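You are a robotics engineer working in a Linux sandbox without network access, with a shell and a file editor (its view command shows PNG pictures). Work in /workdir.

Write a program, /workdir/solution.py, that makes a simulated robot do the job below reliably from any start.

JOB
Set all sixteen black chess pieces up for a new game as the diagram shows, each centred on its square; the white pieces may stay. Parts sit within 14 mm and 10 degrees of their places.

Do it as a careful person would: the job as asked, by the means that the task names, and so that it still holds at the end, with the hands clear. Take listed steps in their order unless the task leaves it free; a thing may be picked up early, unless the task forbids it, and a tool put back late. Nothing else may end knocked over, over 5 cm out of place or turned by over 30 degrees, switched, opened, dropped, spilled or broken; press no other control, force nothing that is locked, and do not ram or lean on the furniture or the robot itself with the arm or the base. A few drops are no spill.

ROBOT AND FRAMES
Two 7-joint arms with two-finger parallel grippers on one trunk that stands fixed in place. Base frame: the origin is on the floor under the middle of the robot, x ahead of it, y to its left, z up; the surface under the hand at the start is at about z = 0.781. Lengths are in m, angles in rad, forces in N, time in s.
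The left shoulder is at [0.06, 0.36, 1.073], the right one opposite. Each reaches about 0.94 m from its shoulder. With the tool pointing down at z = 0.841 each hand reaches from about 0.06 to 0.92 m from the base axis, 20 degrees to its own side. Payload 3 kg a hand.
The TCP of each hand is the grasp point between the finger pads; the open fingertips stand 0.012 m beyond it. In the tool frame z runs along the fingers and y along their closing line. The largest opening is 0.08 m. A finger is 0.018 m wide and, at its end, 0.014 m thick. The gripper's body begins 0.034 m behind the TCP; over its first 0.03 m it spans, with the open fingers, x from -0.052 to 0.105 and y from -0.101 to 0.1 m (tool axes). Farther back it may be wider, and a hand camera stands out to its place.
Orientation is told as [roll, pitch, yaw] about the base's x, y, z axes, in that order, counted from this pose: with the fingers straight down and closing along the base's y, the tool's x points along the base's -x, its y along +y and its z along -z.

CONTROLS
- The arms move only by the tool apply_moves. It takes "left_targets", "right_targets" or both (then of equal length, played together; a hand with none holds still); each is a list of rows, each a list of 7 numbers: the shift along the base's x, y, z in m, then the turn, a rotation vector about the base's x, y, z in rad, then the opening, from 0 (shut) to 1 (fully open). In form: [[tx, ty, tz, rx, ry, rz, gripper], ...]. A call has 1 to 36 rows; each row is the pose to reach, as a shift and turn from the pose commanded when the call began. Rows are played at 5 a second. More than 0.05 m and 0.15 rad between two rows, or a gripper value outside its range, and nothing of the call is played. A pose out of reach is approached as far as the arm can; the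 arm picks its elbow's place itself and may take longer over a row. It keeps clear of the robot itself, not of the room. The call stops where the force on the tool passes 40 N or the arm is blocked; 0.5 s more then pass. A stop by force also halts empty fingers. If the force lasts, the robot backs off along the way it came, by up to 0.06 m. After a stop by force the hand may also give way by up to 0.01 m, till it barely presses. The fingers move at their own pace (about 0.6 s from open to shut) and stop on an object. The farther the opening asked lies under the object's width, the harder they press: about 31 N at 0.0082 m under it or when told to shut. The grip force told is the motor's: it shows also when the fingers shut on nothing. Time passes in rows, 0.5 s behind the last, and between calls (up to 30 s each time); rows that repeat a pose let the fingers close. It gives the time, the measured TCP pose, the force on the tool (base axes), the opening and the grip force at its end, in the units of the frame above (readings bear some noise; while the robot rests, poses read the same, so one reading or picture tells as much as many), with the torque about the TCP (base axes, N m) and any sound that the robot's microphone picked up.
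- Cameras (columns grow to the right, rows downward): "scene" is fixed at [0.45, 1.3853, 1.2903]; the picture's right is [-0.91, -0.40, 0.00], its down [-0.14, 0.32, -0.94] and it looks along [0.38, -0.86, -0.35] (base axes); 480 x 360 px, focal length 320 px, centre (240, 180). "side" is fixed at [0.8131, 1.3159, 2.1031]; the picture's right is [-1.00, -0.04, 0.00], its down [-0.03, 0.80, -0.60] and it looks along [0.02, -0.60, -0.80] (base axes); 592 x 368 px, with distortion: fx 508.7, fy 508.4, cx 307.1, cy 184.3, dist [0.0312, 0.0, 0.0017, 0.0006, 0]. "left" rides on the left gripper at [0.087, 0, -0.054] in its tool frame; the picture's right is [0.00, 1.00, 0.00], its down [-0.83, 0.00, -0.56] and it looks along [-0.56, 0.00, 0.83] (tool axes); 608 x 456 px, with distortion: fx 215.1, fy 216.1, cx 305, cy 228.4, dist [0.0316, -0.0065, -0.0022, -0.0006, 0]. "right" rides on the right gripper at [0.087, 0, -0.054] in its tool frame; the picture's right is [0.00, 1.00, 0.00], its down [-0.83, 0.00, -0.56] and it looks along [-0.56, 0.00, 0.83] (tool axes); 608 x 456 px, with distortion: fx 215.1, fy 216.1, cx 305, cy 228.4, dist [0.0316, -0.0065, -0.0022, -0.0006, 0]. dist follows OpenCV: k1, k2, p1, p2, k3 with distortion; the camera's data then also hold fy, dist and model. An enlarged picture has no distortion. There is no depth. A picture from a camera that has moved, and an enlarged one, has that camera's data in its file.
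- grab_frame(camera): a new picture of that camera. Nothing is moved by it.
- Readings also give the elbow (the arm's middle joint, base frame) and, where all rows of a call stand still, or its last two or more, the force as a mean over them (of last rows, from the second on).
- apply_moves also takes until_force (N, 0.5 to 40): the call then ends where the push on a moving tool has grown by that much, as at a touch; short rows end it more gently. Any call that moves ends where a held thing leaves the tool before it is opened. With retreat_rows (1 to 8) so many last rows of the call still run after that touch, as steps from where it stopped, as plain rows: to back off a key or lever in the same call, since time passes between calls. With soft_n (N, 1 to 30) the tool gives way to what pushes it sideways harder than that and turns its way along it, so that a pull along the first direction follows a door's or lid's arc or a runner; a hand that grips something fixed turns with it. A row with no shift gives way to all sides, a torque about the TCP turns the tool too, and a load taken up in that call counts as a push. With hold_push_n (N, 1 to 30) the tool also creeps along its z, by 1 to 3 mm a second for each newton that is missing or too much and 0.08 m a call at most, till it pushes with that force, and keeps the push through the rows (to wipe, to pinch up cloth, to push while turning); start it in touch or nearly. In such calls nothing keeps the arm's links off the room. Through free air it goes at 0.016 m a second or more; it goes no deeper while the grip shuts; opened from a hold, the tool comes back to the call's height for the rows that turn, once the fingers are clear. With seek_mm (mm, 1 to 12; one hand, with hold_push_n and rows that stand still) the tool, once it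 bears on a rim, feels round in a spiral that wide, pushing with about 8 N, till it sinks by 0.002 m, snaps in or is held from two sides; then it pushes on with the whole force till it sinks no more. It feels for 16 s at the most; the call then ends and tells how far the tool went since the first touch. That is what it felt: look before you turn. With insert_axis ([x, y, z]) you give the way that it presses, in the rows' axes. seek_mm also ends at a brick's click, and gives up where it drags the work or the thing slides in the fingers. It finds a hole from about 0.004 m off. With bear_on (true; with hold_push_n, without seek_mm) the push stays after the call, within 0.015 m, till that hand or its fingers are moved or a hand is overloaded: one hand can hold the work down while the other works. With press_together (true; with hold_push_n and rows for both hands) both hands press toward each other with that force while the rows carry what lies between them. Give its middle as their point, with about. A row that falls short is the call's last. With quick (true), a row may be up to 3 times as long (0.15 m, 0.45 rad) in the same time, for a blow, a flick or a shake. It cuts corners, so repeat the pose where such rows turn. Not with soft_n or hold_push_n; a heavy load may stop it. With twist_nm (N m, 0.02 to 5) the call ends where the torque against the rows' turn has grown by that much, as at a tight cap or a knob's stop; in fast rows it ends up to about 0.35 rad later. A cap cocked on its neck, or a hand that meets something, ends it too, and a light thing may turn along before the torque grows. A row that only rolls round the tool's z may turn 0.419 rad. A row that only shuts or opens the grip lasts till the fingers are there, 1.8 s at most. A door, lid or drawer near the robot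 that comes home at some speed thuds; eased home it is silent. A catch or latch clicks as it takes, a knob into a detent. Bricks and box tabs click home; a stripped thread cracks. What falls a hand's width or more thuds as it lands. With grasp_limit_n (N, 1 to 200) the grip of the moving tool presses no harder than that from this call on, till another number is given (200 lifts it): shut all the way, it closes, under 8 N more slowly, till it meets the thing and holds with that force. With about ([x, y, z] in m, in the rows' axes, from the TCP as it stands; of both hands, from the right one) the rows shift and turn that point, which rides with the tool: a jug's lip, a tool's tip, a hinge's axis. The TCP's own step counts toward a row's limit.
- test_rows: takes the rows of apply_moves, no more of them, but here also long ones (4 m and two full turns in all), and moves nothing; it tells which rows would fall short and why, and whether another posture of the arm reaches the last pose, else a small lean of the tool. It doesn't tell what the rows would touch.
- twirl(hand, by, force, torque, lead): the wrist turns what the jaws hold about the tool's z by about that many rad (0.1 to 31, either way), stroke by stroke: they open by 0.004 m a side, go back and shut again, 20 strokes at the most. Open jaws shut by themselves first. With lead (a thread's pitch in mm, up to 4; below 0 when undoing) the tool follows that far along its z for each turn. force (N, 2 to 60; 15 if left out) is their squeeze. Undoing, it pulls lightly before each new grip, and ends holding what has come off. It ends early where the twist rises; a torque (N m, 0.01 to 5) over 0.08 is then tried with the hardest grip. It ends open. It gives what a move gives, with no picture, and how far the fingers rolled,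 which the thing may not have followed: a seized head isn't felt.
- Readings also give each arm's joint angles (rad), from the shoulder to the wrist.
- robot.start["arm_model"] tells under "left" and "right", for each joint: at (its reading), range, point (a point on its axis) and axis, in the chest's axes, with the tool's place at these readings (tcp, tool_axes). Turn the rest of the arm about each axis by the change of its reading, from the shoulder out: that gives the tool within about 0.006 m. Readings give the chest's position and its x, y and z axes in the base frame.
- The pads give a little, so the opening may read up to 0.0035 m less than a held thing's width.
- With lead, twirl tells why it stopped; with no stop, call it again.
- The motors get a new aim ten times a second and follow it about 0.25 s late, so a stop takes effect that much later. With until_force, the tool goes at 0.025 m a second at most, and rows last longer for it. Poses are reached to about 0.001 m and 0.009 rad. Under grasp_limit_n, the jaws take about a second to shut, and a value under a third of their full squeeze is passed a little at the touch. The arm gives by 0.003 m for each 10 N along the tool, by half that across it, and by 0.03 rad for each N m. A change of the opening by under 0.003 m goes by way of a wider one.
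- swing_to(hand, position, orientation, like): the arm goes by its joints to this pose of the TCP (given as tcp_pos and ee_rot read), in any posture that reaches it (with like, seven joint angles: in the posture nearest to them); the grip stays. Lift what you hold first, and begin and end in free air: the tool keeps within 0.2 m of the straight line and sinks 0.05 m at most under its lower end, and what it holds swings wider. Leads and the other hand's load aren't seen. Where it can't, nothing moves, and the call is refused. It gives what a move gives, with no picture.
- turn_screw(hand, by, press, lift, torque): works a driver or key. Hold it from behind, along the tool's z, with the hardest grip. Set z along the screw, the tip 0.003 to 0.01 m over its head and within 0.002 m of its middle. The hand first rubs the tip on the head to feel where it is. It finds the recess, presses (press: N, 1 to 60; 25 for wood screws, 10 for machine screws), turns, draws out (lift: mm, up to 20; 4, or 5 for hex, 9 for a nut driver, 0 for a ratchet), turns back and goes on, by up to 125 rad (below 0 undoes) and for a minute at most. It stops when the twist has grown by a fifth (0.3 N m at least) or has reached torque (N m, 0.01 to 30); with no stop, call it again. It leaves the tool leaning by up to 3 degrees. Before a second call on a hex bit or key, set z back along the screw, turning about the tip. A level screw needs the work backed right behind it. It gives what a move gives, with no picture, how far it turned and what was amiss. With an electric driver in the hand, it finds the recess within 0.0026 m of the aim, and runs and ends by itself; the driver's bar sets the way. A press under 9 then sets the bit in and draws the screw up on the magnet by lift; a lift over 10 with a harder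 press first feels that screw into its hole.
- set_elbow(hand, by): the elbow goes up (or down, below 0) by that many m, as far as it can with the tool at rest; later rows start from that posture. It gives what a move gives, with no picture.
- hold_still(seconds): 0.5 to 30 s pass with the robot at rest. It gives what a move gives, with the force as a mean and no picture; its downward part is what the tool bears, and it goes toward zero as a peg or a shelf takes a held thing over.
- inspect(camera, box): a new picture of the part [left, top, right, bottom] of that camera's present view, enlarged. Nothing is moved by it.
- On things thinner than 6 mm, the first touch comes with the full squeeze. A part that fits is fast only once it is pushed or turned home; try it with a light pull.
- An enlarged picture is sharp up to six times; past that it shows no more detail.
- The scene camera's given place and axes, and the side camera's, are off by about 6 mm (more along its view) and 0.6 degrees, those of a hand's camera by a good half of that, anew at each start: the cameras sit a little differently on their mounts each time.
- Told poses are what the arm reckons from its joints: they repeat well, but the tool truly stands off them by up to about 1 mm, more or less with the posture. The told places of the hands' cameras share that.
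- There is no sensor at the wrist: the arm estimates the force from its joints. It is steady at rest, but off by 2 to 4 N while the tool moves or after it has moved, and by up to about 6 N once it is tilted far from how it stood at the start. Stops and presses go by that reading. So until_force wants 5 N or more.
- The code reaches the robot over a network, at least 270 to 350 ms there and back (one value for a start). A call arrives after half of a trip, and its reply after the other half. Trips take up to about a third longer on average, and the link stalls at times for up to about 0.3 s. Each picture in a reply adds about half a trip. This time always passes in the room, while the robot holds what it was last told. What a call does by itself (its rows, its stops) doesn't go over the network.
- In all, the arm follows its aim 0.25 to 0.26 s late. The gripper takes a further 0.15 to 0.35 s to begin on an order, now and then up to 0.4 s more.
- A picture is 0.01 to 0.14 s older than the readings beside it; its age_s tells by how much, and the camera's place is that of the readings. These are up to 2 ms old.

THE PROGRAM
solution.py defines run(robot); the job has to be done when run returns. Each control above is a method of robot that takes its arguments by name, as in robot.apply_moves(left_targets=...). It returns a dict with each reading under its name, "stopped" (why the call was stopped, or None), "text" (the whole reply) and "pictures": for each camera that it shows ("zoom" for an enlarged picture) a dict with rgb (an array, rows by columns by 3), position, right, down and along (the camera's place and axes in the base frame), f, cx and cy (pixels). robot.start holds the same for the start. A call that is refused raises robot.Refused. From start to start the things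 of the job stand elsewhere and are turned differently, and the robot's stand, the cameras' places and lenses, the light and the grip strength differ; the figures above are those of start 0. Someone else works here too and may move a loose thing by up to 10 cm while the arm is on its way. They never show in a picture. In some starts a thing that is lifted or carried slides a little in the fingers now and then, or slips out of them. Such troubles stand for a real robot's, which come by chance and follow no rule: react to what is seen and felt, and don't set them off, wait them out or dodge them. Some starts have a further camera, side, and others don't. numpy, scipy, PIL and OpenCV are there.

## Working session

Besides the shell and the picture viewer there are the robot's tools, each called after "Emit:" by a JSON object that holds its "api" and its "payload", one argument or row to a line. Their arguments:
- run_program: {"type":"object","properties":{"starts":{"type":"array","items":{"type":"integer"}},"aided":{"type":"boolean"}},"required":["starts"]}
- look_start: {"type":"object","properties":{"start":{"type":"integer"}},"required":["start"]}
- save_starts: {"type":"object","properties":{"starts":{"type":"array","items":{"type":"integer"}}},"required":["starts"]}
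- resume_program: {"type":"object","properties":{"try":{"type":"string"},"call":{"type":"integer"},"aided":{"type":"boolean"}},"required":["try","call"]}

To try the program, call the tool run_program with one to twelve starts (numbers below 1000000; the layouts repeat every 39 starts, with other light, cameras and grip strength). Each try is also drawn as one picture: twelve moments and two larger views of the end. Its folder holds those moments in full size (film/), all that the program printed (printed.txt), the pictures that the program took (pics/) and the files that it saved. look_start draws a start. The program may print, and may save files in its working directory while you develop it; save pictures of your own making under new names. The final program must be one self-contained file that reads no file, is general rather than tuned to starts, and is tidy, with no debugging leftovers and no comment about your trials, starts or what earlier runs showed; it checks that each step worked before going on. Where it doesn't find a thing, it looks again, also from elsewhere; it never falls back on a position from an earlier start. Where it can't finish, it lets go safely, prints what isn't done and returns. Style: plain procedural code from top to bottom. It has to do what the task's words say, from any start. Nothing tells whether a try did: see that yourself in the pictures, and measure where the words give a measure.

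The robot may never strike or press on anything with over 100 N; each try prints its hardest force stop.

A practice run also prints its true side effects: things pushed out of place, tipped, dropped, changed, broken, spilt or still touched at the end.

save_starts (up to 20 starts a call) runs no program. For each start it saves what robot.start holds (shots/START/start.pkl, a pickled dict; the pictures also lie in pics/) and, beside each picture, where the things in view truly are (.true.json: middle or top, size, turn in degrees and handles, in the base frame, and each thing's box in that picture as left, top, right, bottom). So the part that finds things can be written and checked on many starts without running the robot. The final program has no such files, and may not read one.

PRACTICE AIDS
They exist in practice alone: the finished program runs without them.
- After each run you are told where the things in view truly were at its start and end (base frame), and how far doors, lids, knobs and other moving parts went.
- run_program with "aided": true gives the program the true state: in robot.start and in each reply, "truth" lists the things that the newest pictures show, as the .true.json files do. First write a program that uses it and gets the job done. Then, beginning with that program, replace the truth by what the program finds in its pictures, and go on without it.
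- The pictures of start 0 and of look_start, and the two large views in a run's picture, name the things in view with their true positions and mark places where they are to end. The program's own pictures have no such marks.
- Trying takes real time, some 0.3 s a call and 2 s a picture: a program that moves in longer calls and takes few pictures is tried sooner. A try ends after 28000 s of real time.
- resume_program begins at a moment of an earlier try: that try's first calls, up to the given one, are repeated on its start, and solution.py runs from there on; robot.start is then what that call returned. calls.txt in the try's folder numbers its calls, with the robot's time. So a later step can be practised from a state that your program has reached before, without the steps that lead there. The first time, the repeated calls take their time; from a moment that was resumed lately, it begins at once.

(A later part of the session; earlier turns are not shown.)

```bash
cd /workdir; ./build.sh final; cp solution.py final_v2_candidate.py; cat src/a_base.py src/e_arm.py src/f_plan.py
```

```text
import functools
import itertools
from collections import Counter

import cv2
import numpy as np
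from scipy.optimize import least_squares, linear_sum_assignment
from scipy.spatial import cKDTree
from scipy.spatial.transform import Rotation

PITCH = 0.054
HOLE_STEP = 0.01965
BOARD_HALF = 4 * PITCH
BOARD_STEP = 0.010
PLATE_HALF = 0.2945
MARGIN_MIDDLE = (BOARD_HALF + PLATE_HALF) / 2
PLATE_Z = 0.781
SCREW_PLACE = 0.282
TABLE_DROP = 0.041
# Areas in the board's frame, as the lowest and highest x, then y.
FREE_TABLE = (-0.52, 0.13, -0.39, 0.33)
SEARCH_AREAS = {"black": (-PLATE_HALF, PLATE_HALF) * 2, "white": (-PLATE_HALF, 0.165, -PLATE_HALF, PLATE_HALF),
                "fallen": FREE_TABLE}

HANDS = ("right", "left")
SIDE = {"right": -1.0, "left": 1.0}
TOOL_DOWN = np.diag([-1.0, 1.0, -1.0])
MAX_GAP = 0.08
SHOULDER = np.array([0.06, 0.36, 1.073])
UPPER_ARM, FOREARM, FOREARM_BEND = 0.3266, 0.3928, 0.212
WRIST_OFFSET, FLANGE_LENGTH = 0.088, 0.207
UP = np.array([0.0, 0.0, 1.0])

CELL, MAP_CORNER, MAP_SIZE = 0.002, (0.15, -0.6), (520, 600)
MARGINS = (0.004, 0.007, 0.010)
CARRY_LIFT = 0.018
WHITE_STEP = 0.04
MAX_MISS, MAX_TILT, MAX_TURN = 0.007, np.radians(10), np.radians(7)
YAWS = np.radians(np.arange(-255, 256, 15))
WINDINGS = 2 * np.pi * np.arange(-1, 2)
LEANS = (0, 10, -10, 20, -20, 28, -28, 35, -35, 42, -42, -50)
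LYING_LEANS = (0, 12, -12, 25, -25, 35, 42, 48)
TRANSIT_HEIGHT = 0.15
WIDE_BOX = [90, 0, 518, 321]
# Poses of the left hand (x, y, z, yaw, lean), the survey's from the board's middle; the right hand mirrors them.
PARKED = (0.60, 0.63, 0.99, 0.0, 0.0)
SURVEY = ((-0.31, 0.10, 0.19, -0.2, 0.3), (-0.21, 0.0, 0.21, 0.6, 0.1),
          (-0.18, 0.11, 0.26, 0.0, 0.17), (-0.08, 0.24, 0.23, -1.15, 0.1))
SEARCH = ((-0.05, 0.05, 0.24, -0.5, 0.0), (-0.13, 0.33, 0.17, 0.0, 0.0),
          (-0.41, 0.19, 0.16, -0.3, 0.0), (-0.33, 0.08, 0.17, 0.0, -0.2))
SURVEY_SHIFTS = ((0.0, 0.0, 0.0), (-0.02, 0.04, 0.02), (0.01, -0.04, -0.01))
LOOKOUTS = ((0.52, 0.22, 1.12, 0.0, 0.3), (0.62, 0.30, 1.10, -0.4, 0.2))
MAX_IDLE_ROUNDS = 8


def turn(axis, angle):
    return Rotation.from_rotvec(np.asarray(axis, float) * angle).as_matrix()


def wrapped(angle):
    return (angle + np.pi) % (2 * np.pi) - np.pi


def tool_axes(yaw, lean):
    """Tool axes for a heading; a positive lean swings the fingers out along that heading."""
    yaw, lean = np.broadcast_arrays(yaw, lean)
    cy, sy, cl, sl = np.cos(yaw), np.sin(yaw), np.cos(lean), np.sin(lean)
    return np.stack([-cl * cy, -sy, sl * cy, -cl * sy, cy, sl * sy, -sl, 0 * sl, -cl], -1).reshape(*yaw.shape, 3, 3)


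def hand_boxes(gap):
    """The hand as boxes in the tool frame, each given by its low and its high corner."""
    g = 500 * gap
    boxes = [[-20, -102, -64, 20, 102, -34], [-32, -106, -125, 32, 104, -64],
             [-53, -18, -85, -26, 18, -46], [73, -14, -84, 111, 14, -49],
             [28, -6, -100, 75, 6, -70], [-46, -46, -260, 46, 46, -105],
             [-9, g, -6, 9, g + 15, 12], [-10, g + 5, -15, 10, g + 21, -6], [-11, g + 9, -34, 11, g + 27, -15],
             [-9, -g - 15, -6, 9, -g, 12], [-10, -g - 21, -15, 10, -g - 5, -6], [-11, -g - 27, -34, 11, -g - 9, -15]]
    return np.array(boxes, float).reshape(-1, 2, 3) / 1000


def box_corners(box):
    return np.array(list(itertools.product(*box.T)))


def tool_pose(job, hand):
    reading = job["reading"]
    axes = Rotation.from_euler("xyz", reading[hand + "_ee_rot"]).as_matrix() @ TOOL_DOWN
    return np.array(reading[hand + "_tcp_pos"], float), axes


def finger_gap(job, hand):
    return job["reading"][hand + "_finger_gap"]


def camera_of(view, mount):
    """Place and axes (rows: right, down, along) of a view's camera, corrected for its mount."""
    return view["position"] + mount[:3] @ view["axes"], turn(mount[3:], -1.0) @ view["axes"]


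def project(view, points, camera=None):
    """Pixels and depths of points given in the base frame."""
    place, axes = camera or view["camera"]
    local = (points - place) @ axes.T
    depth = np.maximum(local[..., 2], 1e-3)
    x, y = local[..., 0] / depth, local[..., 1] / depth
    if view["dist"] is not None:
        k1, k2, p1, p2, k3 = view["dist"]
        r2 = np.minimum(x * x + y * y, 4.0)
        scale = 1 + r2 * (k1 + r2 * (k2 + r2 * k3))
        x, y = (x * scale + 2 * p1 * x * y + p2 * (r2 + 2 * x * x),
                y * scale + 2 * p2 * x * y + p1 * (r2 + 2 * y * y))
    return np.stack([view["fx"] * x + view["cx"], view["fy"] * y + view["cy"]], -1), depth


def make_view(job, hand, picture):
    """A hand camera's picture with its geometry and the mask of what the hand leaves free."""
    view = {"hand": hand, "rgb": np.asarray(picture["rgb"]), "position": np.array(picture["position"], float),
            "axes": np.array([picture["right"], picture["down"], picture["along"]], float),
            "fx": picture["f"], "fy": picture.get("fy", picture["f"]),
            "cx": picture["cx"], "cy": picture["cy"], "dist": picture.get("dist")}
    view["camera"] = camera_of(view, job["mount"][hand])
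    view["tool"] = place, axes = tool_pose(job, hand)
    hidden = np.zeros(view["rgb"].shape[:2], np.uint8)
    boxes = hand_boxes(finger_gap(job, hand))
    for box in boxes[[0, 6, 7, 8, 9, 10, 11]]:
        grown = box + np.array([[-0.004], [0.004]])
        pixels, _ = project(view, place + box_corners(grown) @ axes.T)
        cv2.fillConvexPoly(hidden, cv2.convexHull(np.clip(pixels, -9000, 9000).astype(np.int32)), 1)
    view["free"] = hidden == 0
    return view


def sample(image, pixels, outside=0.0):
    pixels = pixels.astype(np.float32)
    return cv2.remap(image, pixels[..., 0], pixels[..., 1], cv2.INTER_LINEAR,
                     borderMode=cv2.BORDER_CONSTANT, borderValue=outside)


def log_brightness(view):
    return np.log(view["rgb"].astype(np.float32).mean(2) + 5)


def to_base(board, local):
    """Base-frame points from points in the board's frame (origin: middle of its top)."""
    return np.asarray(local, float) @ turn(UP, board[3]).T + board[:3]


def to_board(board, points):
    return (np.asarray(points, float) - board[:3]) @ turn(UP, board[3])


def find_plate(views):
    """Coarse pose of the pale square plate under the board, and the contrast along its edges."""
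    cell, reach = 0.003, 130
    xs, ys = np.arange(0.2, 1.45, cell), np.arange(-0.75, 0.75, cell)
    ground = np.stack([*np.meshgrid(xs, ys, indexing="ij"), np.full((len(xs), len(ys)), PLATE_Z)], -1)
    images = [np.where(view["free"], log_brightness(view), np.nan).astype(np.float32) for view in views]
    slopes = []
    for normal in 0.004 * np.eye(3)[:2]:
        steps = np.array([sample(image, project(view, ground + normal)[0], np.nan)
                          - sample(image, project(view, ground - normal)[0], np.nan)
                          for view, image in zip(views, images)])
        seen = np.maximum(np.isfinite(steps).sum(0), 1)
        slopes.append((np.nansum(np.clip(steps, -0.5, 0.5), 0) / seen).astype(np.float32))
    best = (0.0, None)
    for yaw in np.radians(np.arange(-15, 15.1, 1.0)):
        axes, score = turn(UP, yaw).T, 0.0
        for k in (0, 1):
            kernel = np.zeros((2 * reach + 1, 2 * reach + 1), np.float32)
            for sign in (1, -1):
                edge = PLATE_HALF * (sign * axes[k] + np.linspace(-1, 1, 200)[:, None] * axes[1 - k])
                np.add.at(kernel, tuple(np.round(edge[:, :2] / cell).astype(int).T + reach), -sign / 800)
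            score = score + cv2.filter2D(slopes[k], -1, kernel, borderType=cv2.BORDER_CONSTANT)
        i, j = np.unravel_index(np.argmax(score), score.shape)
        if score[i, j] > best[0]:
            best = (float(score[i, j]), np.array([xs[i], ys[j], PLATE_Z + BOARD_STEP, yaw]))
    return best


def unit(vectors):
    return vectors / np.maximum(np.linalg.norm(vectors, axis=-1, keepdims=True), 1e-9)


def dot(a, b):
    return (a * b).sum(-1)


def across(vectors, directions):
    return unit(vectors - dot(vectors, directions)[..., None] * directions)


def bearing(hand, place):
    return np.arctan2(place[..., 1] - SIDE[hand] * SHOULDER[1], place[..., 0] - SHOULDER[0])


def hand_pose(job, hand):
    """The hand's present pose as (x, y, z, yaw, lean), with the yaw wound as the last joint is."""
    place, axes = tool_pose(job, hand)
    rough = bearing(hand, place) + SIDE[hand] * job["reading"][hand + "_joint angles"][6]
    yaw = np.arctan2(-axes[0, 1], axes[1, 1])
    return np.array([*place, rough + wrapped(yaw - rough), np.arctan2(-axes[2, 0], -axes[2, 2])])


def arm_posture(hand, poses):
    """For poses (x, y, z, yaw, lean) with the elbow up: the wrist's place, its reach and the last three joints."""
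    shoulder = SHOULDER * (1, SIDE[hand], 1)
    axes = tool_axes(poses[..., 3], poses[..., 4])
    fingers = axes[..., 2]
    flange = poses[..., :3] - FLANGE_LENGTH * fingers
    offset = across(flange - shoulder, fingers)
    for _ in range(6):
        wrist = flange - WRIST_OFFSET * offset
        stretch = np.linalg.norm(wrist - shoulder, axis=-1)
        cosine = (stretch ** 2 + FOREARM ** 2 - UPPER_ARM ** 2) / (2 * stretch * FOREARM)
        dip = (np.arccos(np.clip(cosine, -1, 1)) + FOREARM_BEND)[..., None]
        outward = unit(wrist - shoulder)
        forearm = np.cos(dip) * outward + np.sin(dip) * across(-UP, outward)
        offset = across(forearm, fingers)
    roll = np.arccos(np.clip(dot(unit(np.cross(UP, outward)), unit(np.cross(forearm, fingers))), -1, 1))
    bend = np.arccos(np.clip(dot(forearm, fingers), -1, 1))
    rough = SIDE[hand] * (poses[..., 3] - bearing(hand, poses))
    twist = np.arctan2(-SIDE[hand] * dot(offset, axes[..., 1]), -dot(offset, axes[..., 0]))
    return wrist, stretch, roll, bend, rough + wrapped(twist - rough)


def ramp(value, easy, limit):
    """0 up to the easy value, rising to 1 at the limit, and endless past it."""
    share = np.maximum((value - easy) / (limit - easy), 0)
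    return np.where(share > 1, np.inf, share ** 2)


def strain(hand, poses, terrain):
    """How awkward poses are for an arm; endless where it can't take them or its wrist would come too low."""
    wrist, stretch, roll, bend, twist = arm_posture(hand, poses)
    room = wrist[..., 2] - look_up(terrain["wide"], wrist[..., 0], wrist[..., 1]) - 0.05 * np.sin(roll)
    return (2 * ramp(stretch, 0.67, 0.712) + ramp(roll, 0.7, 1.7) + 2 * ramp(bend, 0.8, 0.35)
            + ramp(twist, 1.0, 1.85) + ramp(twist, -2.5, -3.4) + ramp(room, 0.11, 0.075))


def look_up(image, x, y):
    """Values of a height map at base-frame places."""
    u, v = (np.reshape((a - low) / CELL, (-1, np.shape(a)[-1] if np.ndim(a) else 1)).astype(np.float32)
            for a, low in ((y, MAP_CORNER[1]), (x, MAP_CORNER[0])))
    return cv2.remap(image, u, v, cv2.INTER_NEAREST, borderMode=cv2.BORDER_REPLICATE).reshape(np.shape(x))


def disc(radius):
    return cv2.getStructuringElement(cv2.MORPH_ELLIPSE, (2 * round(radius / CELL) + 1,) * 2)


def bare_ground(board):
    """Height map of the board, the plate and the table, raised where other things stand about."""
    cells = np.stack([*np.mgrid[:MAP_SIZE[0], :MAP_SIZE[1]], np.zeros(MAP_SIZE)], -1) * CELL + (*MAP_CORNER, 0)
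    x, y, _ = np.moveaxis(to_board(board, cells), -1, 0)
    on_screw = np.hypot(np.minimum(np.abs(x), np.abs(x + SCREW_PLACE)), np.abs(y) - SCREW_PLACE) < 0.0065
    zones = [(x > PLATE_HALF - 0.02, 0.4), ((x > 0.135) & (np.abs(y) > PLATE_HALF - 0.005), 0.11), (x > 0.168, 0.09),
             (y > PLATE_HALF + 0.055, 0.045), (y > PLATE_HALF + 0.02, 0.025),
             (on_screw, 0.003 - BOARD_STEP), (on_label(x, y), 0.001 - BOARD_STEP)]
    ground = np.select([zone for zone, _ in zones], [board[2] + rise for _, rise in zones], surface_z(board, cells))
    return cv2.dilate(ground.astype(np.float32), disc(0.002))


def terrain_of(job, pieces):
    """Height maps of the ground with some pieces, grown by each of the margins, and a wide one for the wrist."""
    tops = np.zeros(MAP_SIZE, np.float32)
    for piece in pieces:
        points = piece_points(piece)
        cells = np.round((points[:, :2] - MAP_CORNER) / CELL).astype(int)
        np.maximum.at(tops, tuple(np.clip(cells, 0, np.array(MAP_SIZE) - 1).T), points[:, 2])
    maps = [np.maximum(job["ground"], cv2.dilate(tops, disc(margin)) + np.float32(margin)) for margin in MARGINS]
    return {"maps": maps, "wide": cv2.dilate(maps[0], np.ones((65, 65), np.uint8))}


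def others(job, piece):
    return [other for other in job["pieces"] if other is not piece]


def underside(points):
    """The lowest and outermost of the points over each cell of a coarse grid."""
    points = points[np.argsort(points[:, 2] - 0.3 * np.hypot(points[:, 0], points[:, 1]))]
    cells = np.round(points[:, :2] / 0.005) @ (1000, 1)
    return points[np.unique(cells, return_index=True)[1]].astype(np.float32)


@functools.lru_cache(None)
def hand_underside(gap_mm, lean_degrees):
    """Underside of the hand about its TCP at a heading of zero; all but the fingers get some slack."""
    parts = []
    for index, box in enumerate(hand_boxes(gap_mm / 1000)):
        ticks = [np.linspace(low, high, int((high - low) / 0.004) + 2) for low, high in box.T]
        points = np.stack(np.meshgrid(*ticks), -1).reshape(-1, 3) @ tool_axes(0, np.radians(lean_degrees)).T
        parts.append(points - 0.004 * UP * (index < 6))
    points = underside(np.vstack(parts))
    return points[points[:, 2] < 0.12]


def outline(gap, lean, load=None):
    """Underside of the hand, and of a piece that is given in the tool's frame."""
    points = hand_underside(round(1000 * gap), round(np.degrees(lean)))
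    if load is None:
        return points
    return np.vstack([points, underside(piece_points(load) @ tool_axes(0, lean).T)])


def needed_height(image, points, poses):
    """For each pose, the lowest TCP height at which the points stay above a height map."""
    x, y, _, yaw, _ = poses.astype(np.float32).T[..., None]
    cos, sin = np.cos(yaw), np.sin(yaw)
    heights = look_up(image, x + cos * points[:, 0] - sin * points[:, 1], y + sin * points[:, 0] + cos * points[:, 1])
    return (heights - points[:, 2]).max(1)


def pose_costs(hand, poses, points, terrain):
    """Cost of coming straight down into poses: the arm's strain, and how close the hand gets to things."""
    costs = strain(hand, poses, terrain) + strain(hand, poses + (0, 0, 0.09, 0, 0), terrain)
    usable = np.isfinite(costs)
    if usable.any():
        for image, penalty in zip(terrain["maps"], (np.inf, 2.5, 1.0)):
            blocked = needed_height(image, points, poses[usable]) > poses[usable, 2] + 0.0005
            costs[usable] += np.where(blocked, penalty, 0)
    return costs + (poses[:, 4] / 0.6) ** 2


def in_frame(piece, place, axes):
    """The piece as seen from a frame, such as the tool's."""
    return dict(piece, foot=(piece["foot"] - place) @ axes, axes=axes.T @ piece["axes"])


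def from_frame(load, place, axes):
    return dict(load, foot=place + axes @ load["foot"], axes=axes @ load["axes"])
< truncated lines 332-392 >
...])
            if np.isfinite(costs.min()):
                ways.append({"hand": hand, "poses": poses, "costs": costs + 5 * makeshift, "opening": opening,
                             "makeshift": makeshift})
    return sorted(ways, key=lambda way: way["costs"].min())


def setbacks(job, hand, poses):
    """Extra cost of poses near those that have gone wrong, or in which a piece has been laid down before."""
    costs = np.zeros(len(poses))
    for other_hand, pose in job["avoid"]:
        costs += 3.0 * (other_hand == hand) * (np.abs(poses - pose) < (0.015, 0.015, 0.03, 0.4, 0.12)).all(1)
    return costs


def resting_poses(board, load, spot, yaws, lean):
    """Poses that rest a held piece on the ground, with its foot (or, if it lies, its stem) at a spot."""
    level = from_frame(load, np.zeros(3), tool_axes(0, lean))
    anchor = level["foot"] + 0.028 * is_lying(level) * level["axes"][:, 2]
    x = spot[0] - np.cos(yaws) * anchor[0] + np.sin(yaws) * anchor[1]
    y = spot[1] - np.sin(yaws) * anchor[0] - np.cos(yaws) * anchor[1]
    z = surface_z(board, spot) - piece_points(level, "points")[:, 2].min() + 0.0003
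    return np.stack(np.broadcast_arrays(x, y, z, yaws, lean), -1)


def upright_lean(load):
    """The lean of the tool at which a held piece stands straight."""
    return np.arctan2(-load["axes"][0, 2], -load["axes"][2, 2])


def on_right_margin(job, spot):
    """Whether a spot is on the plate's right margin, where the hand has most room to stand a piece up."""
    return to_board(job["board"], spot)[1] < -BOARD_HALF


def best_move(job, piece, ways, spot, terrain, goal):
    """Cheapest way to bring a piece to a spot, to "stand", to stand "square" (a knight facing left) or to "lie"."""
    best = None
    for way in [way for way in ways if goal == "lie" or not way["makeshift"]]:
        if best and way["costs"].min() > best["cost"]:
            break
        hand, takes = way["hand"], way["poses"]
        load = in_frame(piece, *frame_of(takes[0]))
        leans = [(takes[0, 4], 0.0)]
        if goal != "lie" and not is_upright(piece):
            upright = upright_lean(load)
            leans = [(upright - np.sign(upright) * short, 4 * short) for short in (0.0, 0.12, 0.22)]
        yaws = YAWS if piece["colour"] == "black" else takes[np.argmin(way["costs"]), 3:4]
        level = tool_axes(0, leans[0][0]) @ load["axes"]
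        if goal == "lie":
            headings = np.radians([-80] if on_right_margin(job, spot) else [-135, 135])
            yaws = job["board"][3] + (headings + WINDINGS[:, None]).ravel() - azimuth(level[:, 2])
        elif goal == "square" and piece["kind"] == "knight":
            yaws = job["board"][3] + np.pi / 2 - azimuth(level[:, 0]) + WINDINGS
        for lean, extra in leans:
            if abs(lean) > 1.2:
                continue
            puts = resting_poses(job["board"], load, spot, yaws, lean)
            costs = pose_costs(hand, puts, outline(way["opening"], lean, load), terrain) + setbacks(job, hand, puts)
            costs = way["costs"][:, None] + costs + extra + 0.3 * np.abs(takes[:, 3:4] - puts[:, 3])
            i, j = np.unravel_index(np.argmin(costs), costs.shape)
            if costs[i, j] < (best["cost"] if best else np.inf):
                best = {"cost": costs[i, j], "piece": piece, "hand": hand, "take": takes[i], "put": puts[j],
                        "opening": way["opening"], "spot": spot, "goal": goal}
    return dearer(best, 6 * miss(piece, spot) * is_lying(piece))


def outcome(move):
    """The piece as a move leaves it."""
    piece = from_frame(in_frame(move["piece"], *frame_of(move["take"])), *frame_of(move["put"]))
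    if move["goal"] == "lie":
        return piece
    return make_piece(piece["kind"], piece["colour"], move["spot"], spin=azimuth(piece["axes"][:, 0]))


def carry_route(hand, start, end, gap, load, terrain):
    """The poses of a route between two poses that keeps a held piece low and goes round other pieces."""
    shares = np.linspace(0, 1, 49)
    sideways = unit(np.cross(UP, end[:3] - start[:3]))
    detours = np.array(list(itertools.product(np.arange(-5, 6) * 0.022, repeat=2)))
    bends = np.array([np.interp(shares, (0, 0.25, 0.75, 1), (0, *detour, 0)) for detour in detours])
    routes = np.repeat((start + shares[:, None] * (end - start))[None], len(detours), 0)
    routes[..., :3] += bends[..., None] * sideways
    heights = np.full(len(routes), max(start[2], end[2]))
    for stage in np.array_split(np.arange(len(shares)), 1 + int(abs(end[4] - start[4]) / 0.12)):
        points = outline(gap, routes[0, stage, 4].mean(), load)
        needed = needed_height(terrain["maps"][-1], points, routes[:, stage].reshape(-1, 5))
        heights = np.maximum(heights, needed.reshape(len(routes), -1).max(1))
    routes[..., 2] = heights[:, None] + CARRY_LIFT
    lengths = np.linalg.norm(np.diff(routes[..., :2], axis=1), axis=2).sum(1)
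    strains = np.minimum(strain(hand, routes, terrain), 40).max(1)
    costs = 40 * (heights - max(start[2], end[2])) + 4 * lengths + strains / 2
    best = np.argmin(costs)
    return routes[best, [0, 12, 36, 48]], costs[best]


def squares(board):
    """The kind of piece and the place for each square of the first two ranks; the A file is on the robot's left."""
    return [(kind, to_base(board, ((rank - 3.5) * PITCH, (3.5 - file) * PITCH, 0)))
            for rank, kinds in enumerate((BACK_RANK, ["pawn"] * 8)) for file, kind in enumerate(kinds)]


def miss(piece, place):
    return np.linalg.norm(piece["foot"][:2] - place[:2])


def sits_well(job, piece, square):
    """Whether a piece stands straight on the middle of a square, and a knight faces left."""
    facing = abs(wrapped(azimuth(piece["axes"][:, 0]) - job["board"][3] - np.pi / 2))
    return (miss(piece, square) < MAX_MISS and tilt_of(piece) < MAX_TILT
            and (piece["kind"] != "knight" or facing < MAX_TURN))


def black_pieces(job):
    return [piece for piece in job["pieces"] if piece["colour"] == "black"]


def unplaced(job):
    """Each black piece that isn't yet standing on a square of its kind, with the square that it is to go to."""
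    pieces, targets = black_pieces(job), squares(job["board"])
    costs = np.array([[1e3 if piece["kind"] != kind else miss(piece, place) ** 2 - (miss(piece, place) < 0.02)
                       for kind, place in targets] for piece in pieces]).reshape(len(pieces), len(targets))
    pairs = [(pieces[i], targets[j][1]) for i, j in zip(*linear_sum_assignment(costs))]
    return [(piece, place) for piece, place in pairs if not sits_well(job, piece, place)]


def has_room(job, piece, spot):
    """Whether a piece could stand at a spot without touching another."""
    return all(np.linalg.norm(piece_points(other, "points")[:, :2] - spot[:2], axis=1).min()
               > SHAPES[piece["kind"]]["radius"] + 0.007 for other in others(job, piece))


def spare_spots(job, piece, square, taken=()):
    """Free places on the near ranks and the front and right margins where a piece can wait, the handiest first."""
    ranks, files = (np.arange(4) - 3.5) * PITCH, (np.arange(6) - 2.5) * PITCH
    places = [*itertools.product((-MARGIN_MIDDLE, *ranks), files), *itertools.product(ranks[:3], [-MARGIN_MIDDLE])]
    spots = to_base(job["board"], [(x, y, 0) for x, y in places])
    spots[:, 2] = surface_z(job["board"], spots)
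    spots = [spot for spot in spots if has_room(job, piece, spot) and miss(piece, spot) > 0.03
             and all(np.linalg.norm(spot - place) > 0.045 for place in (square, *taken))]
    return sorted(spots, key=lambda spot: miss(piece, spot) + 1.5 * np.linalg.norm(spot - square))


def cheapest(moves, count):
    """The cheapest of the first few moves that are possible."""
    return min(itertools.islice(filter(None, moves), count), key=lambda move: move["cost"], default=None)


def dearer(move, extra):
    return move and dict(move, cost=move["cost"] + extra)


def onward(job, move, terrain, spots, goal):
    """The move, with the cost of a second one that takes the piece on to one of the spots; None if there is none."""
    if move is None:
        return None
    piece = outcome(move)
    ways = ways_to_take(job, piece, terrain)
    second = cheapest((best_move(job, piece, ways, spot, terrain, goal) for spot in spots), 6)
    return second and dearer(move, second["cost"])


def raising_move(job, piece, square):
    """A move that stands a lying piece up, or else lays it where it can be stood up."""
    terrain = terrain_of(job, others(job, piece))
    ways = ways_to_take(job, piece, terrain)
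    spots = spare_spots(job, piece, square)
    if piece["kind"] != "knight" and has_room(job, piece, square):
        spots.insert(0, square)
    direct = cheapest((dearer(best_move(job, piece, ways, spot, terrain, "stand"), 1.5 * (spot is not square))
                       for spot in spots), 16)
    if direct and direct["cost"] < 9:
        return direct
    laying = [best_move(job, piece, ways, spot, terrain, "lie") for spot in spots]
    indirect = cheapest((onward(job, move, terrain, spots, "stand") for move in laying), 8)
    margin = [spot for spot in spots if on_right_margin(job, spot)]
    relays = (onward(job, move, terrain, margin, "lie") for move in laying)
    return cheapest([direct, dearer(indirect, 3.0)], 2) or cheapest(relays, 3)


def in_the_way(job, piece, move):
    """Whether a piece stands where the hand takes or puts another."""
    image = terrain_of(job, [piece])["maps"][0]
    load = in_frame(move["piece"], *frame_of(move["take"]))
    return any(needed_height(image, outline(move["opening"], pose[4], held), pose[None])[0] > pose[2] + 0.0005
               for pose, held in ((move["take"], None), (move["put"], load)))


def is_set_aside(job, piece):
    return any(miss(piece, spot) < 0.015 for spot in job["set aside"])


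def without(job, pieces):
    return dict(job, pieces=[other for other in job["pieces"] if not any(other is one for one in pieces)])


def standing_near(job, piece, reach, colour):
    """The upright pieces of a colour about a piece that haven't been set aside yet, the nearest first."""
    near = [other for other in job["pieces"] if other["colour"] == colour and is_upright(other)
            and miss(other, piece_middle(piece)) < reach and not is_set_aside(job, other)]
    return sorted(near, key=lambda other: miss(other, piece_middle(piece)))


def clearing_move(job, piece, square):
    """A move that takes a standing black piece out of the way of raising a lying one."""
    for reach in (0.05, 0.08, 0.12, np.inf):
        near = standing_near(job, piece, reach, "black")
        plan = near and raising_move(without(job, near), piece, square)
        for blocker in [other for other in near if plan and in_the_way(job, other, plan)]:
            terrain = terrain_of(job, others(job, blocker))
            ways = ways_to_take(job, blocker, terrain)
            todo = unplaced(job)
            goals = [(place, "square") for other, place in todo if other is blocker and has_room(job, other, place)]
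            wanted = [place for _, place in todo]
            goals += [(spot, "stand") for spot in spare_spots(job, blocker, blocker["foot"], wanted)]
            for spot, goal in goals:
                move = best_move(job, blocker, ways, spot, terrain, goal)
                if move and not in_the_way(job, outcome(move), plan):
                    return dict(move, aside=True)
    return None


def white_step(job, piece, square):
    """A single small step of a white pawn that helps the hand get at a lying piece; the pawn isn't turned."""
    pawns = [other for other in standing_near(job, piece, 0.13, "white") if other["kind"] == "pawn"]
    rest = without(job, pawns + standing_near(job, piece, np.inf, "black"))["pieces"]
    for pawn in pawns:
        terrain = terrain_of(job, others(job, pawn))
        ways = ways_to_take(job, pawn, terrain)
        spots = [pawn["foot"] + WHITE_STEP * turn(UP, angle)[0] for angle in np.arange(16) * np.pi / 8]
        for spot in sorted(spots, key=lambda spot: -np.linalg.norm(spot - piece_middle(piece))):
            free = has_room(job, pawn, spot) and to_board(job["board"], spot)[0] > -1.6 * PITCH
            move = free and best_move(job, pawn, ways, spot, terrain, "stand")
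            if move and raising_move(dict(job, pieces=rest + [outcome(move)]), piece, square):
                return dict(move, aside=True)
    return None


def placing_move(job, todo):
    """The easiest move of a standing piece to its square; the back rank is filled first where that can be done."""
    options = []
    for piece, square in todo:
        if has_room(job, piece, square):
            terrain = terrain_of(job, others(job, piece))
            move = best_move(job, piece, ways_to_take(job, piece, terrain), square, terrain, "square")
            if move:
                options.append((dearer(move, 2.0 * (piece["kind"] == "pawn")), terrain))
    moves = []
    for move, terrain in sorted(options, key=lambda option: option[0]["cost"])[:6]:
        load = in_frame(move["piece"], *frame_of(move["take"]))
        _, effort = carry_route(move["hand"], move["take"], move["put"], move["opening"], load, terrain)
        moves.append(dearer(move, effort))
    return cheapest(moves, 6)


def waiting_move(job, todo):
    """A move of a standing piece to a spare spot, to free a square or to get a better grip from there."""
    wanted = [square for _, square in todo]
    for piece, square in todo:
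        free = has_room(job, piece, square)
        if not (is_upright(piece) and (free or any(miss(piece, place) < 0.04 for place in wanted))):
            continue
        terrain = terrain_of(job, others(job, piece))
        ways = ways_to_take(job, piece, terrain)
        spots = spare_spots(job, piece, square, wanted)
        moves = (best_move(job, piece, ways, spot, terrain, "stand") for spot in spots)
        move = cheapest((onward(job, move, terrain, [square], "square") for move in moves) if free else moves, 4)
        if move:
            return move
    return None


def move_among(job, todo):
    """The next thing to do for some pieces; lying ones come first, while there is most room."""
    for plan, (piece, square) in itertools.product((raising_move, clearing_move, white_step), todo):
        move = not is_upright(piece) and plan(job, piece, square)
        if move:
            return move
    return placing_move(job, [(piece, square) for piece, square in todo if is_upright(piece)])


def next_move(job):
    """The next thing to do; pieces that keep giving trouble, and those set aside for them, wait for the others."""
    todo = unplaced(job)
    easy = [(piece, square) for piece, square in todo
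            if sum(miss(piece, pose) < 0.06 for _, pose in job["avoid"]) < 3 and not is_set_aside(job, piece)]
    return move_among(job, easy) or len(easy) < len(todo) and move_among(job, todo) or waiting_move(job, todo)
```

```bash
cd /workdir; cat src/g_act.py; cat droptail.py; cat devtail.py
```

```text
def command(job, name, **arguments):
    """Give the robot an order and keep its readings; tells whether it was carried out to its end."""
    try:
        job["reading"] = getattr(job["robot"], name)(**arguments)
    except job["robot"].Refused as refusal:
        print(f"{name} was refused: {refusal}")
        return False
    return not job["reading"]["stopped"]


def arrived(job, hand, pose, tolerance):
    error = hand_pose(job, hand) - pose
    return np.linalg.norm(error[:3]) < tolerance and np.linalg.norm(error[3:]) < 6 * tolerance


def travel(job, hand, poses, gap, steps=0.04, **options):
    """Go straight from pose to pose, by so many metres a row; tells whether the hand got there unstopped."""
    path, last = [], hand_pose(job, hand)
    for pose, step in zip(poses, np.broadcast_to(steps, len(poses))):
        change = pose - last
        count = int(max(1, np.ceil(np.linalg.norm(change[:3]) / step), np.ceil(np.linalg.norm(change[3:]) / 0.12)))
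        path += [last + change * share for share in np.arange(1, count + 1) / count] + [pose]
        last = pose
    del path[-1]
    while path:
        start = hand_pose(job, hand)
        place, axes = tool_pose(job, hand)
        part = list(itertools.takewhile(lambda pose: np.abs(pose - start)[3:].sum() < 1.7, path[:36])) or path[:1]
        path = path[len(part):]
        rows = [[*(pose[:3] - place), *Rotation.from_matrix(frame_of(pose)[1] @ axes.T).as_rotvec(), gap / MAX_GAP]
                for pose in part]
        if not command(job, "apply_moves", **{hand + "_targets": np.array(rows).tolist()}, **options):
            return False
        if not arrived(job, hand, part[-1], 0.015):
            return False
    return True


def set_gap(job, hand, gap):
    return command(job, "apply_moves", **{hand + "_targets": [[0, 0, 0, 0, 0, 0, gap / MAX_GAP]]})


def at_height(pose, z):
    return np.array([pose[0], pose[1], z, pose[3], pose[4]])


def transit(job, hand, goal, gap):
    """Go to a pose above the pieces, changing the lean where on the way the arm finds that easiest."""
    start = hand_pose(job, hand)
    safe = job["board"][2] + TRANSIT_HEIGHT
    first, last = at_height(start, max(start[2], safe)), at_height(goal, max(goal[2], safe))
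    middles = [np.append(first[:4] + share * (last[:4] - first[:4]), lean)
               for share in (0.5, 0.0, 1.0) for lean in ((first[4] + last[4]) / 2, first[4], last[4], 0.0)]
    terrain = {"wide": job["ground"]}
    worst = [np.minimum(strain(hand, np.vstack([np.linspace(first, middle, 12), np.linspace(middle, last, 12)]),
                               terrain), 40).max() for middle in middles]
    best = int(np.argmin(np.array(worst) + 0.5 * (np.arange(len(worst)) > 0)))
    poses = [first] * bool(first[2] > start[2] + 0.002) + [middles[best]] * (best > 0) + [last]
    return travel(job, hand, poses + [goal] * bool(last[2] > goal[2]), gap)


def within_reach(job, hand, poses):
    """The first of some poses that the arm takes with ease, drawn back toward its shoulder if need be."""
    heading = bearing(hand, poses[0])
    options = np.array([pose - back * np.array([np.cos(heading), np.sin(heading), 0, 0, 0])
                        for pose in poses for back in (0.0, 0.02, 0.04, 0.06)])
    raised = np.array([at_height(pose, max(pose[2], job["board"][2] + TRANSIT_HEIGHT)) for pose in options])
    strains = np.maximum(*(strain(hand, these, {"wide": job["ground"]}) for these in (options, raised)))
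    return options[np.argmin(np.minimum(strains, 40) + 0.7 * np.arange(len(options)))]


def mirrored(pose, hand):
    return np.array(pose) * (1, SIDE[hand], 1, SIDE[hand], 1)


def park(job, hand):
    """Bring a hand to rest beside the board; tells whether it is there."""
    pose = mirrored(PARKED, hand)
    return arrived(job, hand, pose, 0.02) or any(transit(job, hand, pose, 0.04) for _ in range(2))


def straighten(job, hand):
    """If the shoulder or the wrist has flipped or the elbow has sunk, swing back to the arm's first posture."""
    joints = job["reading"][hand + "_joint angles"]
    if abs(joints[0]) < 1.5 and abs(joints[4]) < 2.0 and job["reading"][hand + "_elbow"][2] > SHOULDER[2] + 0.08:
        return
    if park(job, hand):
        command(job, "swing_to", hand=hand, position=job["reading"][hand + "_tcp_pos"],
                orientation=job["reading"][hand + "_ee_rot"], like=job["robot"].start[hand + "_joint angles"])


def get_ready(job, hand):
    """Park the other hand and put this one's arm in order; tells whether the way is free."""
    job["working"] = hand
    free = all(park(job, other) for other in HANDS if other != hand)
    straighten(job, hand)
    return free


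def adopt_board(job, views):
    """Take the board's rough pose from some views; tells whether they show it."""
    contrast, board = find_plate(views) if views else (0.0, None)
    if contrast > 0.15:
        job["board"], job["ground"] = board, bare_ground(board)
    return contrast > 0.15


def find_board(job):
    """Find the board in the first pictures, or else in new ones from other places; tells whether it was found."""
    if adopt_board(job, [make_view(job, hand, job["robot"].start["pictures"][hand]) for hand in HANDS]):
        return True
    for pose in LOOKOUTS:
        views = []
        for hand in HANDS:
            travel(job, hand, [mirrored(pose, hand)], MAX_GAP)
            views.append(make_view(job, hand, job["robot"].grab_frame(camera=hand)["pictures"][hand]))
        if adopt_board(job, views):
            return True
    return False


def take_view(job, hand):
    return make_view(job, hand, job["robot"].inspect(camera=hand, box=WIDE_BOX)["pictures"]["zoom"])


def look(job, hand):
    view = take_view(job, hand)
    add_evidence(view, job["board"])
    return view


def tour(job, poses):
    """Views by both hands from poses about the board, which shift a little after each round that got nowhere."""
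    views = []
    shift = np.array([*SURVEY_SHIFTS[job["idle"] % len(SURVEY_SHIFTS)], 0, 0])
    for hand in sorted(HANDS, key=lambda hand: hand != job["working"]):
        if not get_ready(job, hand):
            continue
        command(job, "set_elbow", hand=hand, by=0.15)
        for pose in poses:
            pose = mirrored(pose + shift, hand)
            pose = np.array([*to_base(job["board"], pose[:3]), pose[3] + job["board"][3], pose[4]])
            transit(job, hand, within_reach(job, hand, [pose]), MAX_GAP)
            views.append(take_view(job, hand))
    return views


def survey(job):
    """Find all pieces afresh, from further places if some are missing; none if the board isn't seen well."""
    views, job["pieces"] = [], []
    for poses in (SURVEY, SEARCH):
        views += tour(job, poses)
        if not (views and calibrate(job, views)):
            adopt_board(job, views)
            return
        for view in views:
            add_evidence(view, job["board"])
        black = find_black_pieces(views, job["board"])
        if len(black) == len(FULL_SET):
            break
    black += find_fallen_pieces(views, job["board"], black)
    job["pieces"] = black + [piece for piece, _ in find_pieces(views, job["board"], "white", black, standing_fits)]
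    job["ground"] = bare_ground(job["board"])


def hover_pose(job, pose, gap):
    """The pose straight above, with all of the hand higher than the tallest piece."""
    return at_height(pose, job["board"][2] + SHAPES["king"]["height"] + 0.012 - outline(gap, pose[4])[:, 2].min())


def viewing_pose(job, hand, pose, gap):
    """A pose above another from which the hand's camera sees what is below it."""
    leans = (np.clip(pose[4], *np.radians([-20, 20])), pose[4])
    return within_reach(job, hand, [hover_pose(job, np.append(pose[:4], lean), gap) for lean in leans])


def confirm(job, hand, piece):
    """Bring a piece's pose up to date from a close look; tells whether all in that view is as it should be."""
    view = look(job, hand)
    maps = unexplained([view], others(job, piece), clue_for(piece))
    if is_lying(piece):
        seen, _ = refine_lying([view], maps, job["board"], piece, (0.003, 0.0015, 0.0007, 0.0003))
    else:
        seen, _ = refine([view], maps, piece, (0, 1))
    if purity([view], maps, seen) < 0.2 or miss(seen, piece["foot"]) > 0.015:
        return False
    piece.update(seen)
    return job["idle"] > 0 or stray_area(view, job["pieces"]) < 150


def follow(take, before, piece):
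    """A grip planned for a piece's earlier pose, moved along to its present one."""
    axis = 2 if is_lying(piece) else 0
    swing = wrapped(azimuth(piece["axes"][:, axis]) - azimuth(before["axes"][:, axis]))
    place = piece["foot"] + turn(UP, swing) @ (take[:3] - before["foot"])
    return np.array([place[0], place[1], take[2], take[3] + swing, take[4]])


def let_go(job, hand, gap):
    """Open the fingers where they are, unless they are empty, and rise clear; tells whether that was done."""
    gap = gap if is_holding(job, hand) else 0.0
    opened = gap == 0 or any(set_gap(job, hand, gap) for _ in range(2))
    pose = hand_pose(job, hand)
    return opened and travel(job, hand, [at_height(pose, max(pose[2], hover_pose(job, pose, gap)[2]))], gap, 0.025)


def pick_up(job, move, take):
    """Come down over the piece and grip it; gives the piece in the tool's frame, or None."""
    hand, opening = move["hand"], move["opening"]
    approach = [hover_pose(job, take, opening), at_height(take, take[2] + 0.01), take]
    if not travel(job, hand, approach, opening, (0.03, 0.02, 0.005)) or not arrived(job, hand, take, 0.004):
        return None
    load = in_frame(move["piece"], *tool_pose(job, hand))
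    span = grip_span(load)
    load["foot"][1] -= span.mean()
    gripped = set_gap(job, hand, 0.0) and abs(finger_gap(job, hand) + 0.001 - np.ptp(span)) < 0.3 * np.ptp(span)
    return load if gripped else None


def is_holding(job, hand):
    return finger_gap(job, hand) > 0.0015


def carry(job, move, load, end):
    """Carry the held piece to a pose and lower it till it touches; tells whether it got there in the fingers."""
    hand, terrain = move["hand"], terrain_of(job, others(job, move["piece"]))
    route, _ = carry_route(hand, hand_pose(job, hand), end, move["opening"], load, terrain)
    above = at_height(end, min(route[-1, 2], end[2] + 0.025))
    if not travel(job, hand, [*route, above], 0.0, (0.02, 0.025, 0.025, 0.025, 0.02)):
        return False
    return travel(job, hand, [end], 0.0, 0.004, until_force=9) or is_holding(job, hand)


def carry_out(job, move):
    """Do one move, checking each step; tells whether the known places of the pieces still hold."""
    hand, piece, opening = move["hand"], move["piece"], move["opening"]
    before = dict(piece)
    if not (get_ready(job, hand) and transit(job, hand, viewing_pose(job, hand, move["take"], opening), opening)
            and confirm(job, hand, piece)):
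        job["avoid"].append((hand, move["take"]))
        return False
    take = follow(move["take"], before, piece)
    if np.linalg.norm(take[:3] - move["take"][:3]) > 0.004 or abs(take[3] - move["take"][3]) > 0.2:
        return True
    load = pick_up(job, move, take)
    if load is None:
        job["avoid"].append((hand, move["take"]))
        let_go(job, hand, opening)
        return False
    if move.get("aside"):
        job["set aside"].append(move["spot"])
    put = resting_poses(job["board"], load, move["spot"], move["put"][3], move["put"][4])
    if not carry(job, move, load, put):
        if is_holding(job, hand):
            job["avoid"] += [(hand, move["take"]), (hand, move["put"])]
            carry(job, move, load, take)
        let_go(job, hand, opening)
        return False
    piece.update(outcome(dict(move, take=take, put=put)))
    if move["goal"] == "lie":
        job["avoid"].append((hand, put))
    if not let_go(job, hand, opening):
        return False
    if abs(put[4]) > 0.4 and not travel(job, hand, [viewing_pose(job, hand, put, opening)], opening):
        return False
    return confirm(job, hand, piece)


def left_to_do(job):
    """In words, what keeps the job from being done, as far as the pieces are known."""
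    missing = len(FULL_SET) - len(black_pieces(job))
    return ([f"{missing} of the black pieces could not be found"] * (missing > 0)
            + [f"a {piece['colour']} {piece['kind']} is not set on its place" for piece, _ in unplaced(job)])


def set_up_pieces(job):
    """Survey and move pieces by turns, till a survey shows the job done or several rounds in a row get nowhere."""
    most_placed = -1
    while True:
        survey(job)
        placed = len(black_pieces(job)) - len(unplaced(job))
        job["idle"] = 0 if placed > most_placed else job["idle"] + 1
        most_placed = max(most_placed, placed)
        if placed == len(FULL_SET) or job["idle"] > MAX_IDLE_ROUNDS:
            return
        for _ in range(len(unplaced(job)) + 6):
            move = next_move(job)
            if not move or not carry_out(job, move):
                break


def run(robot):
    job = {"robot": robot, "reading": robot.start, "mount": {hand: np.zeros(6) for hand in HANDS},
           "pieces": [], "avoid": [], "set aside": [], "working": "right", "idle": 0}
    if not find_board(job):
        print("Not done: the board could not be found, so no piece was moved.")
        return
    set_up_pieces(job)
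    undone = left_to_do(job) + [f"the {hand} hand is not parked" for hand in HANDS if not park(job, hand)]
    print("Not done: " + "; ".join(undone) + "." if undone else "All sixteen black pieces stand on their squares.")
_DROP = {"n": 0, "rng": None}
@_wrap("carry")
def _(g, job, move, load, end):
    if _DROP["rng"] is None:
        _DROP["rng"] = r = np.random.default_rng(int(job["reading"]["t"] * 1000)); _DROP["at"] = [int(r.integers(9, 12)), int(r.integers(12, 15)), int(r.integers(15, 17))]
    placed = len(black_pieces(job)) - len(unplaced(job))
    if move["goal"] == "square" and _DROP["at"] and placed + 1 >= _DROP["at"][0] and all(is_upright(p) for p in job["pieces"]) and not any(is_set_aside(job, p) for p in job["pieces"]):
        _DROP["at"].pop(0); r = _DROP["rng"]; hand = move["hand"]
        route, _e = carry_route(hand, hand_pose(job, hand), end, move["opening"], load, terrain_of(job, others(job, move["piece"])))
        a = route[2] + r.uniform(0.0, 0.9) * (route[3] - route[2]); a[2] += r.uniform(0, 0.01)
        travel(job, hand, [*route[:3], a], 0.0, 0.025)
        b = route[3].copy(); b[2] = a[2]; b[4] += r.choice([-1, 1]) * 0.2
        c = a.copy(); c[4] = b[4]; travel(job, hand, [c], 0.0)
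        travel(job, hand, [c + (b - c) * 0.5, b, b, b], 0.028, 0.008); travel(job, hand, [at_height(b, b[2] + 0.06)], 0.028); set_gap(job, hand, 0)
        _say(_t(job), "  DROP"); return False
    return g(job, move, load, end)


# ---- development logging (never in the final file) ----
import pickle as _pk, time as _tm
np.set_printoptions(suppress=True, linewidth=220, precision=3)
_OUT = []
_print = print
def _say(*a): _OUT.append(" ".join(map(str, a)))
_LOG = {"views": [], "surveys": []}
def _wrap(name):
    def deco(f):
        g = globals()[name]
        globals()[name] = lambda *a, **k: f(g, *a, **k)
    return deco
def _b(job, p): return (to_board(job["board"], p[:3]) * 1000).round(1).tolist()
def _pc(job, p): return f"{p['colour'][0]}{p['kind']} {_b(job, p['foot'])} tilt {np.degrees(tilt_of(p)):.0f}" + (f" az {np.degrees(azimuth(p['axes'][:, 2 if tilt_of(p) > .1 else 0])):.0f}" if p['kind'] == 'knight' or tilt_of(p) > .1 else "")
def _t(job): return f"[{job['reading']['t']:.0f}s #{_LOG.get('n', 0)}]"
@_wrap("take_view")
def _(g, job, hand, *a):
    v = g(job, hand, *a)
    _LOG["views"].append(dict(view={k: (cv2.imencode('.png', x)[1] if k == 'rgb' else np.packbits(x) if k == 'free' else x) for k, x in v.items()}, board=job["board"].copy(), mount={h: m.copy() for h, m in job["mount"].items()}, pieces=[dict(p) for p in job["pieces"]], gap=finger_gap(job, hand), t=job['reading']['t'], truth=_LOG.get('truth')))
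    return v
@_wrap("survey")
def _(g, job, *a):
    n = len(_LOG["views"]); t = _tm.process_time(); r = g(job, *a)
    _LOG["surveys"].append((n, len(_LOG["views"])))
    _say(_t(job), "SURVEY", r, f"views {n}..", "board", job["board"], f"cpu {_tm.process_time() - t:.0f}", "black", sum(p['colour'] == 'black' for p in job['pieces']), "todo", len(unplaced(job)))
    _say("    " + " | ".join(_pc(job, p) for p in job["pieces"]))
    _say("    q", [np.round(job["reading"][h + "_joint angles"], 2) for h in HANDS])
    return r
@_wrap("carry_out")
def _(g, job, m):
    d = np.degrees
    _say(_t(job), f"MOVE {_pc(job, m['piece'])} {m['goal']} {m['hand']} -> {_b(job, m['spot'])[:2]} yaw {d(m['take'][3]):.0f}>{d(m['put'][3]):.0f} lean {d(m['take'][4]):.0f}>{d(m['put'][4]):.0f} cost {m['cost']:.1f}")
    r = g(job, m)
    if not r: _say(_t(job), "  FAILED")
    return r
def _true(job, piece):
    T = _LOG.get("truth")
    if not T: return ""
    T = T["things"] if isinstance(T, dict) else T
    t = min(T, key=lambda t: np.linalg.norm(np.array(t["centre"]) - piece_middle(piece)))
    return f" TRUE {t['name']} d {((piece_middle(piece) - t['centre']) * 1000).round(1)} yaw {t['yaw']} tilt {t['tilt']}"
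@_wrap("look")
def _(g, job, hand):
    v = _LOG["last"] = g(job, hand); return v
@_wrap("confirm")
def _(g, job, hand, piece):
    b = dict(piece); r = g(job, hand, piece); view = _LOG.pop("last"); maps = unexplained([view], others(job, piece), clue_for(piece))
    _say(f"    confirm v{len(_LOG['views']) - 1} {r} shift {((piece['foot'] - b['foot']) * 1000).round(1)[:2]} purity {purity([view], maps, piece):.2f} stray {stray_area(view, job['pieces']):.0f}", _pc(job, piece), _true(job, piece))
    return r
@_wrap("pick_up")
def _(g, job, m, take):
    r = g(job, m, take); h = m["hand"]; e = hand_pose(job, h) - take
    _say(f"    pick {r is not None} err {(e[:3] * 1000).round(1)} {np.degrees(e[3:]).round(1)} gap {finger_gap(job, h) * 1000:.1f} exp {np.ptp(grip_span(in_frame(m['piece'], *frame_of(take)))) * 1000:.1f} F {job['reading'][h + '_force']} q {np.round(job['reading'][h + '_joint angles'], 2)}")
    return r
@_wrap("command")
def _(g, job, name, **k):
    h = k.get("hand"); q = h and np.round(job["reading"][h + "_joint angles"], 2); r = g(job, name, **k)
    if name == "swing_to": _say(_t(job), "    SWING", r, h, q, np.round(job["reading"][h + "_joint angles"], 2))
    elif not r and name == "apply_moves": _say(_t(job), "    STOP", str(job["reading"]["stopped"])[:110])
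    return r
@_wrap("let_go")
def _(g, job, h, *a):
    p = hand_pose(job, h)
    _say(f"    letgo at {_b(job, p)} {np.degrees(p[3:]).round(1)} gap {finger_gap(job, h) * 1000:.1f} F {job['reading'][h + '_force']} q {np.round(job['reading'][h + '_joint angles'], 2)}")
    return g(job, h, *a)
@_wrap("travel")
def _(g, job, hand, poses, gap, *a, **k):
    r = g(job, hand, poses, gap, *a, **k); R = job["reading"]
    if not r or np.linalg.norm(R[hand + '_force']) > 9:
        _say(_t(job), "    travel", r, hand, "stopped", R["stopped"], "at", hand_pose(job, hand), "goal", poses[-1], "gap", finger_gap(job, hand), "F", R[hand + "_force"], "q", np.round(R[hand + "_joint angles"], 2), "|", [l for l in R["text"].splitlines() if "sound" in l or "short" in l])
    return r
class _Count:
    def __init__(self, robot): self._r = robot
    def __getattr__(self, n):
        x = getattr(self._r, n)
        if n in ("start", "Refused"): return x
        def f(*a, **k):
            _LOG["n"] = _LOG.get("n", 0) + 1
            r = x(*a, **k)
            for h in HANDS:
                if h + "_elbow" in r: _LOG["elbow"] = min(_LOG.get("elbow", 9), r[h + "_elbow"][2]); _LOG["flip"] = _LOG.get("flip", 0) + (abs(r[h + "_joint angles"][0]) > 1.8)
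            if r.get("truth"): _LOG["truth"] = r["truth"]
            s = [l for l in r.get("text", "").splitlines() if "sound" in l.lower()]
            if s: _say("    SOUND", _LOG["n"], s)
            return r
        return f
@_wrap("run")
def _(g, robot):
    try: g(_Count(robot))
    finally:
        _pk.dump(_LOG, open("log.pkl", "wb")); open("dev.txt", "w").write("\n".join(_OUT) + "\n")
        print("surveys", len(_LOG["surveys"]), "moves", sum(" MOVE " in l for l in _OUT), "failed", sum("FAILED" in l for l in _OUT), "sounds", sum("SOUND" in l for l in _OUT), "stops", sum("travel False" in l for l in _OUT), "elbow", _LOG.get("elbow"), "swings", sum("SWING" in l for l in _OUT))
_run = run
def run(robot): _run(robot)
```

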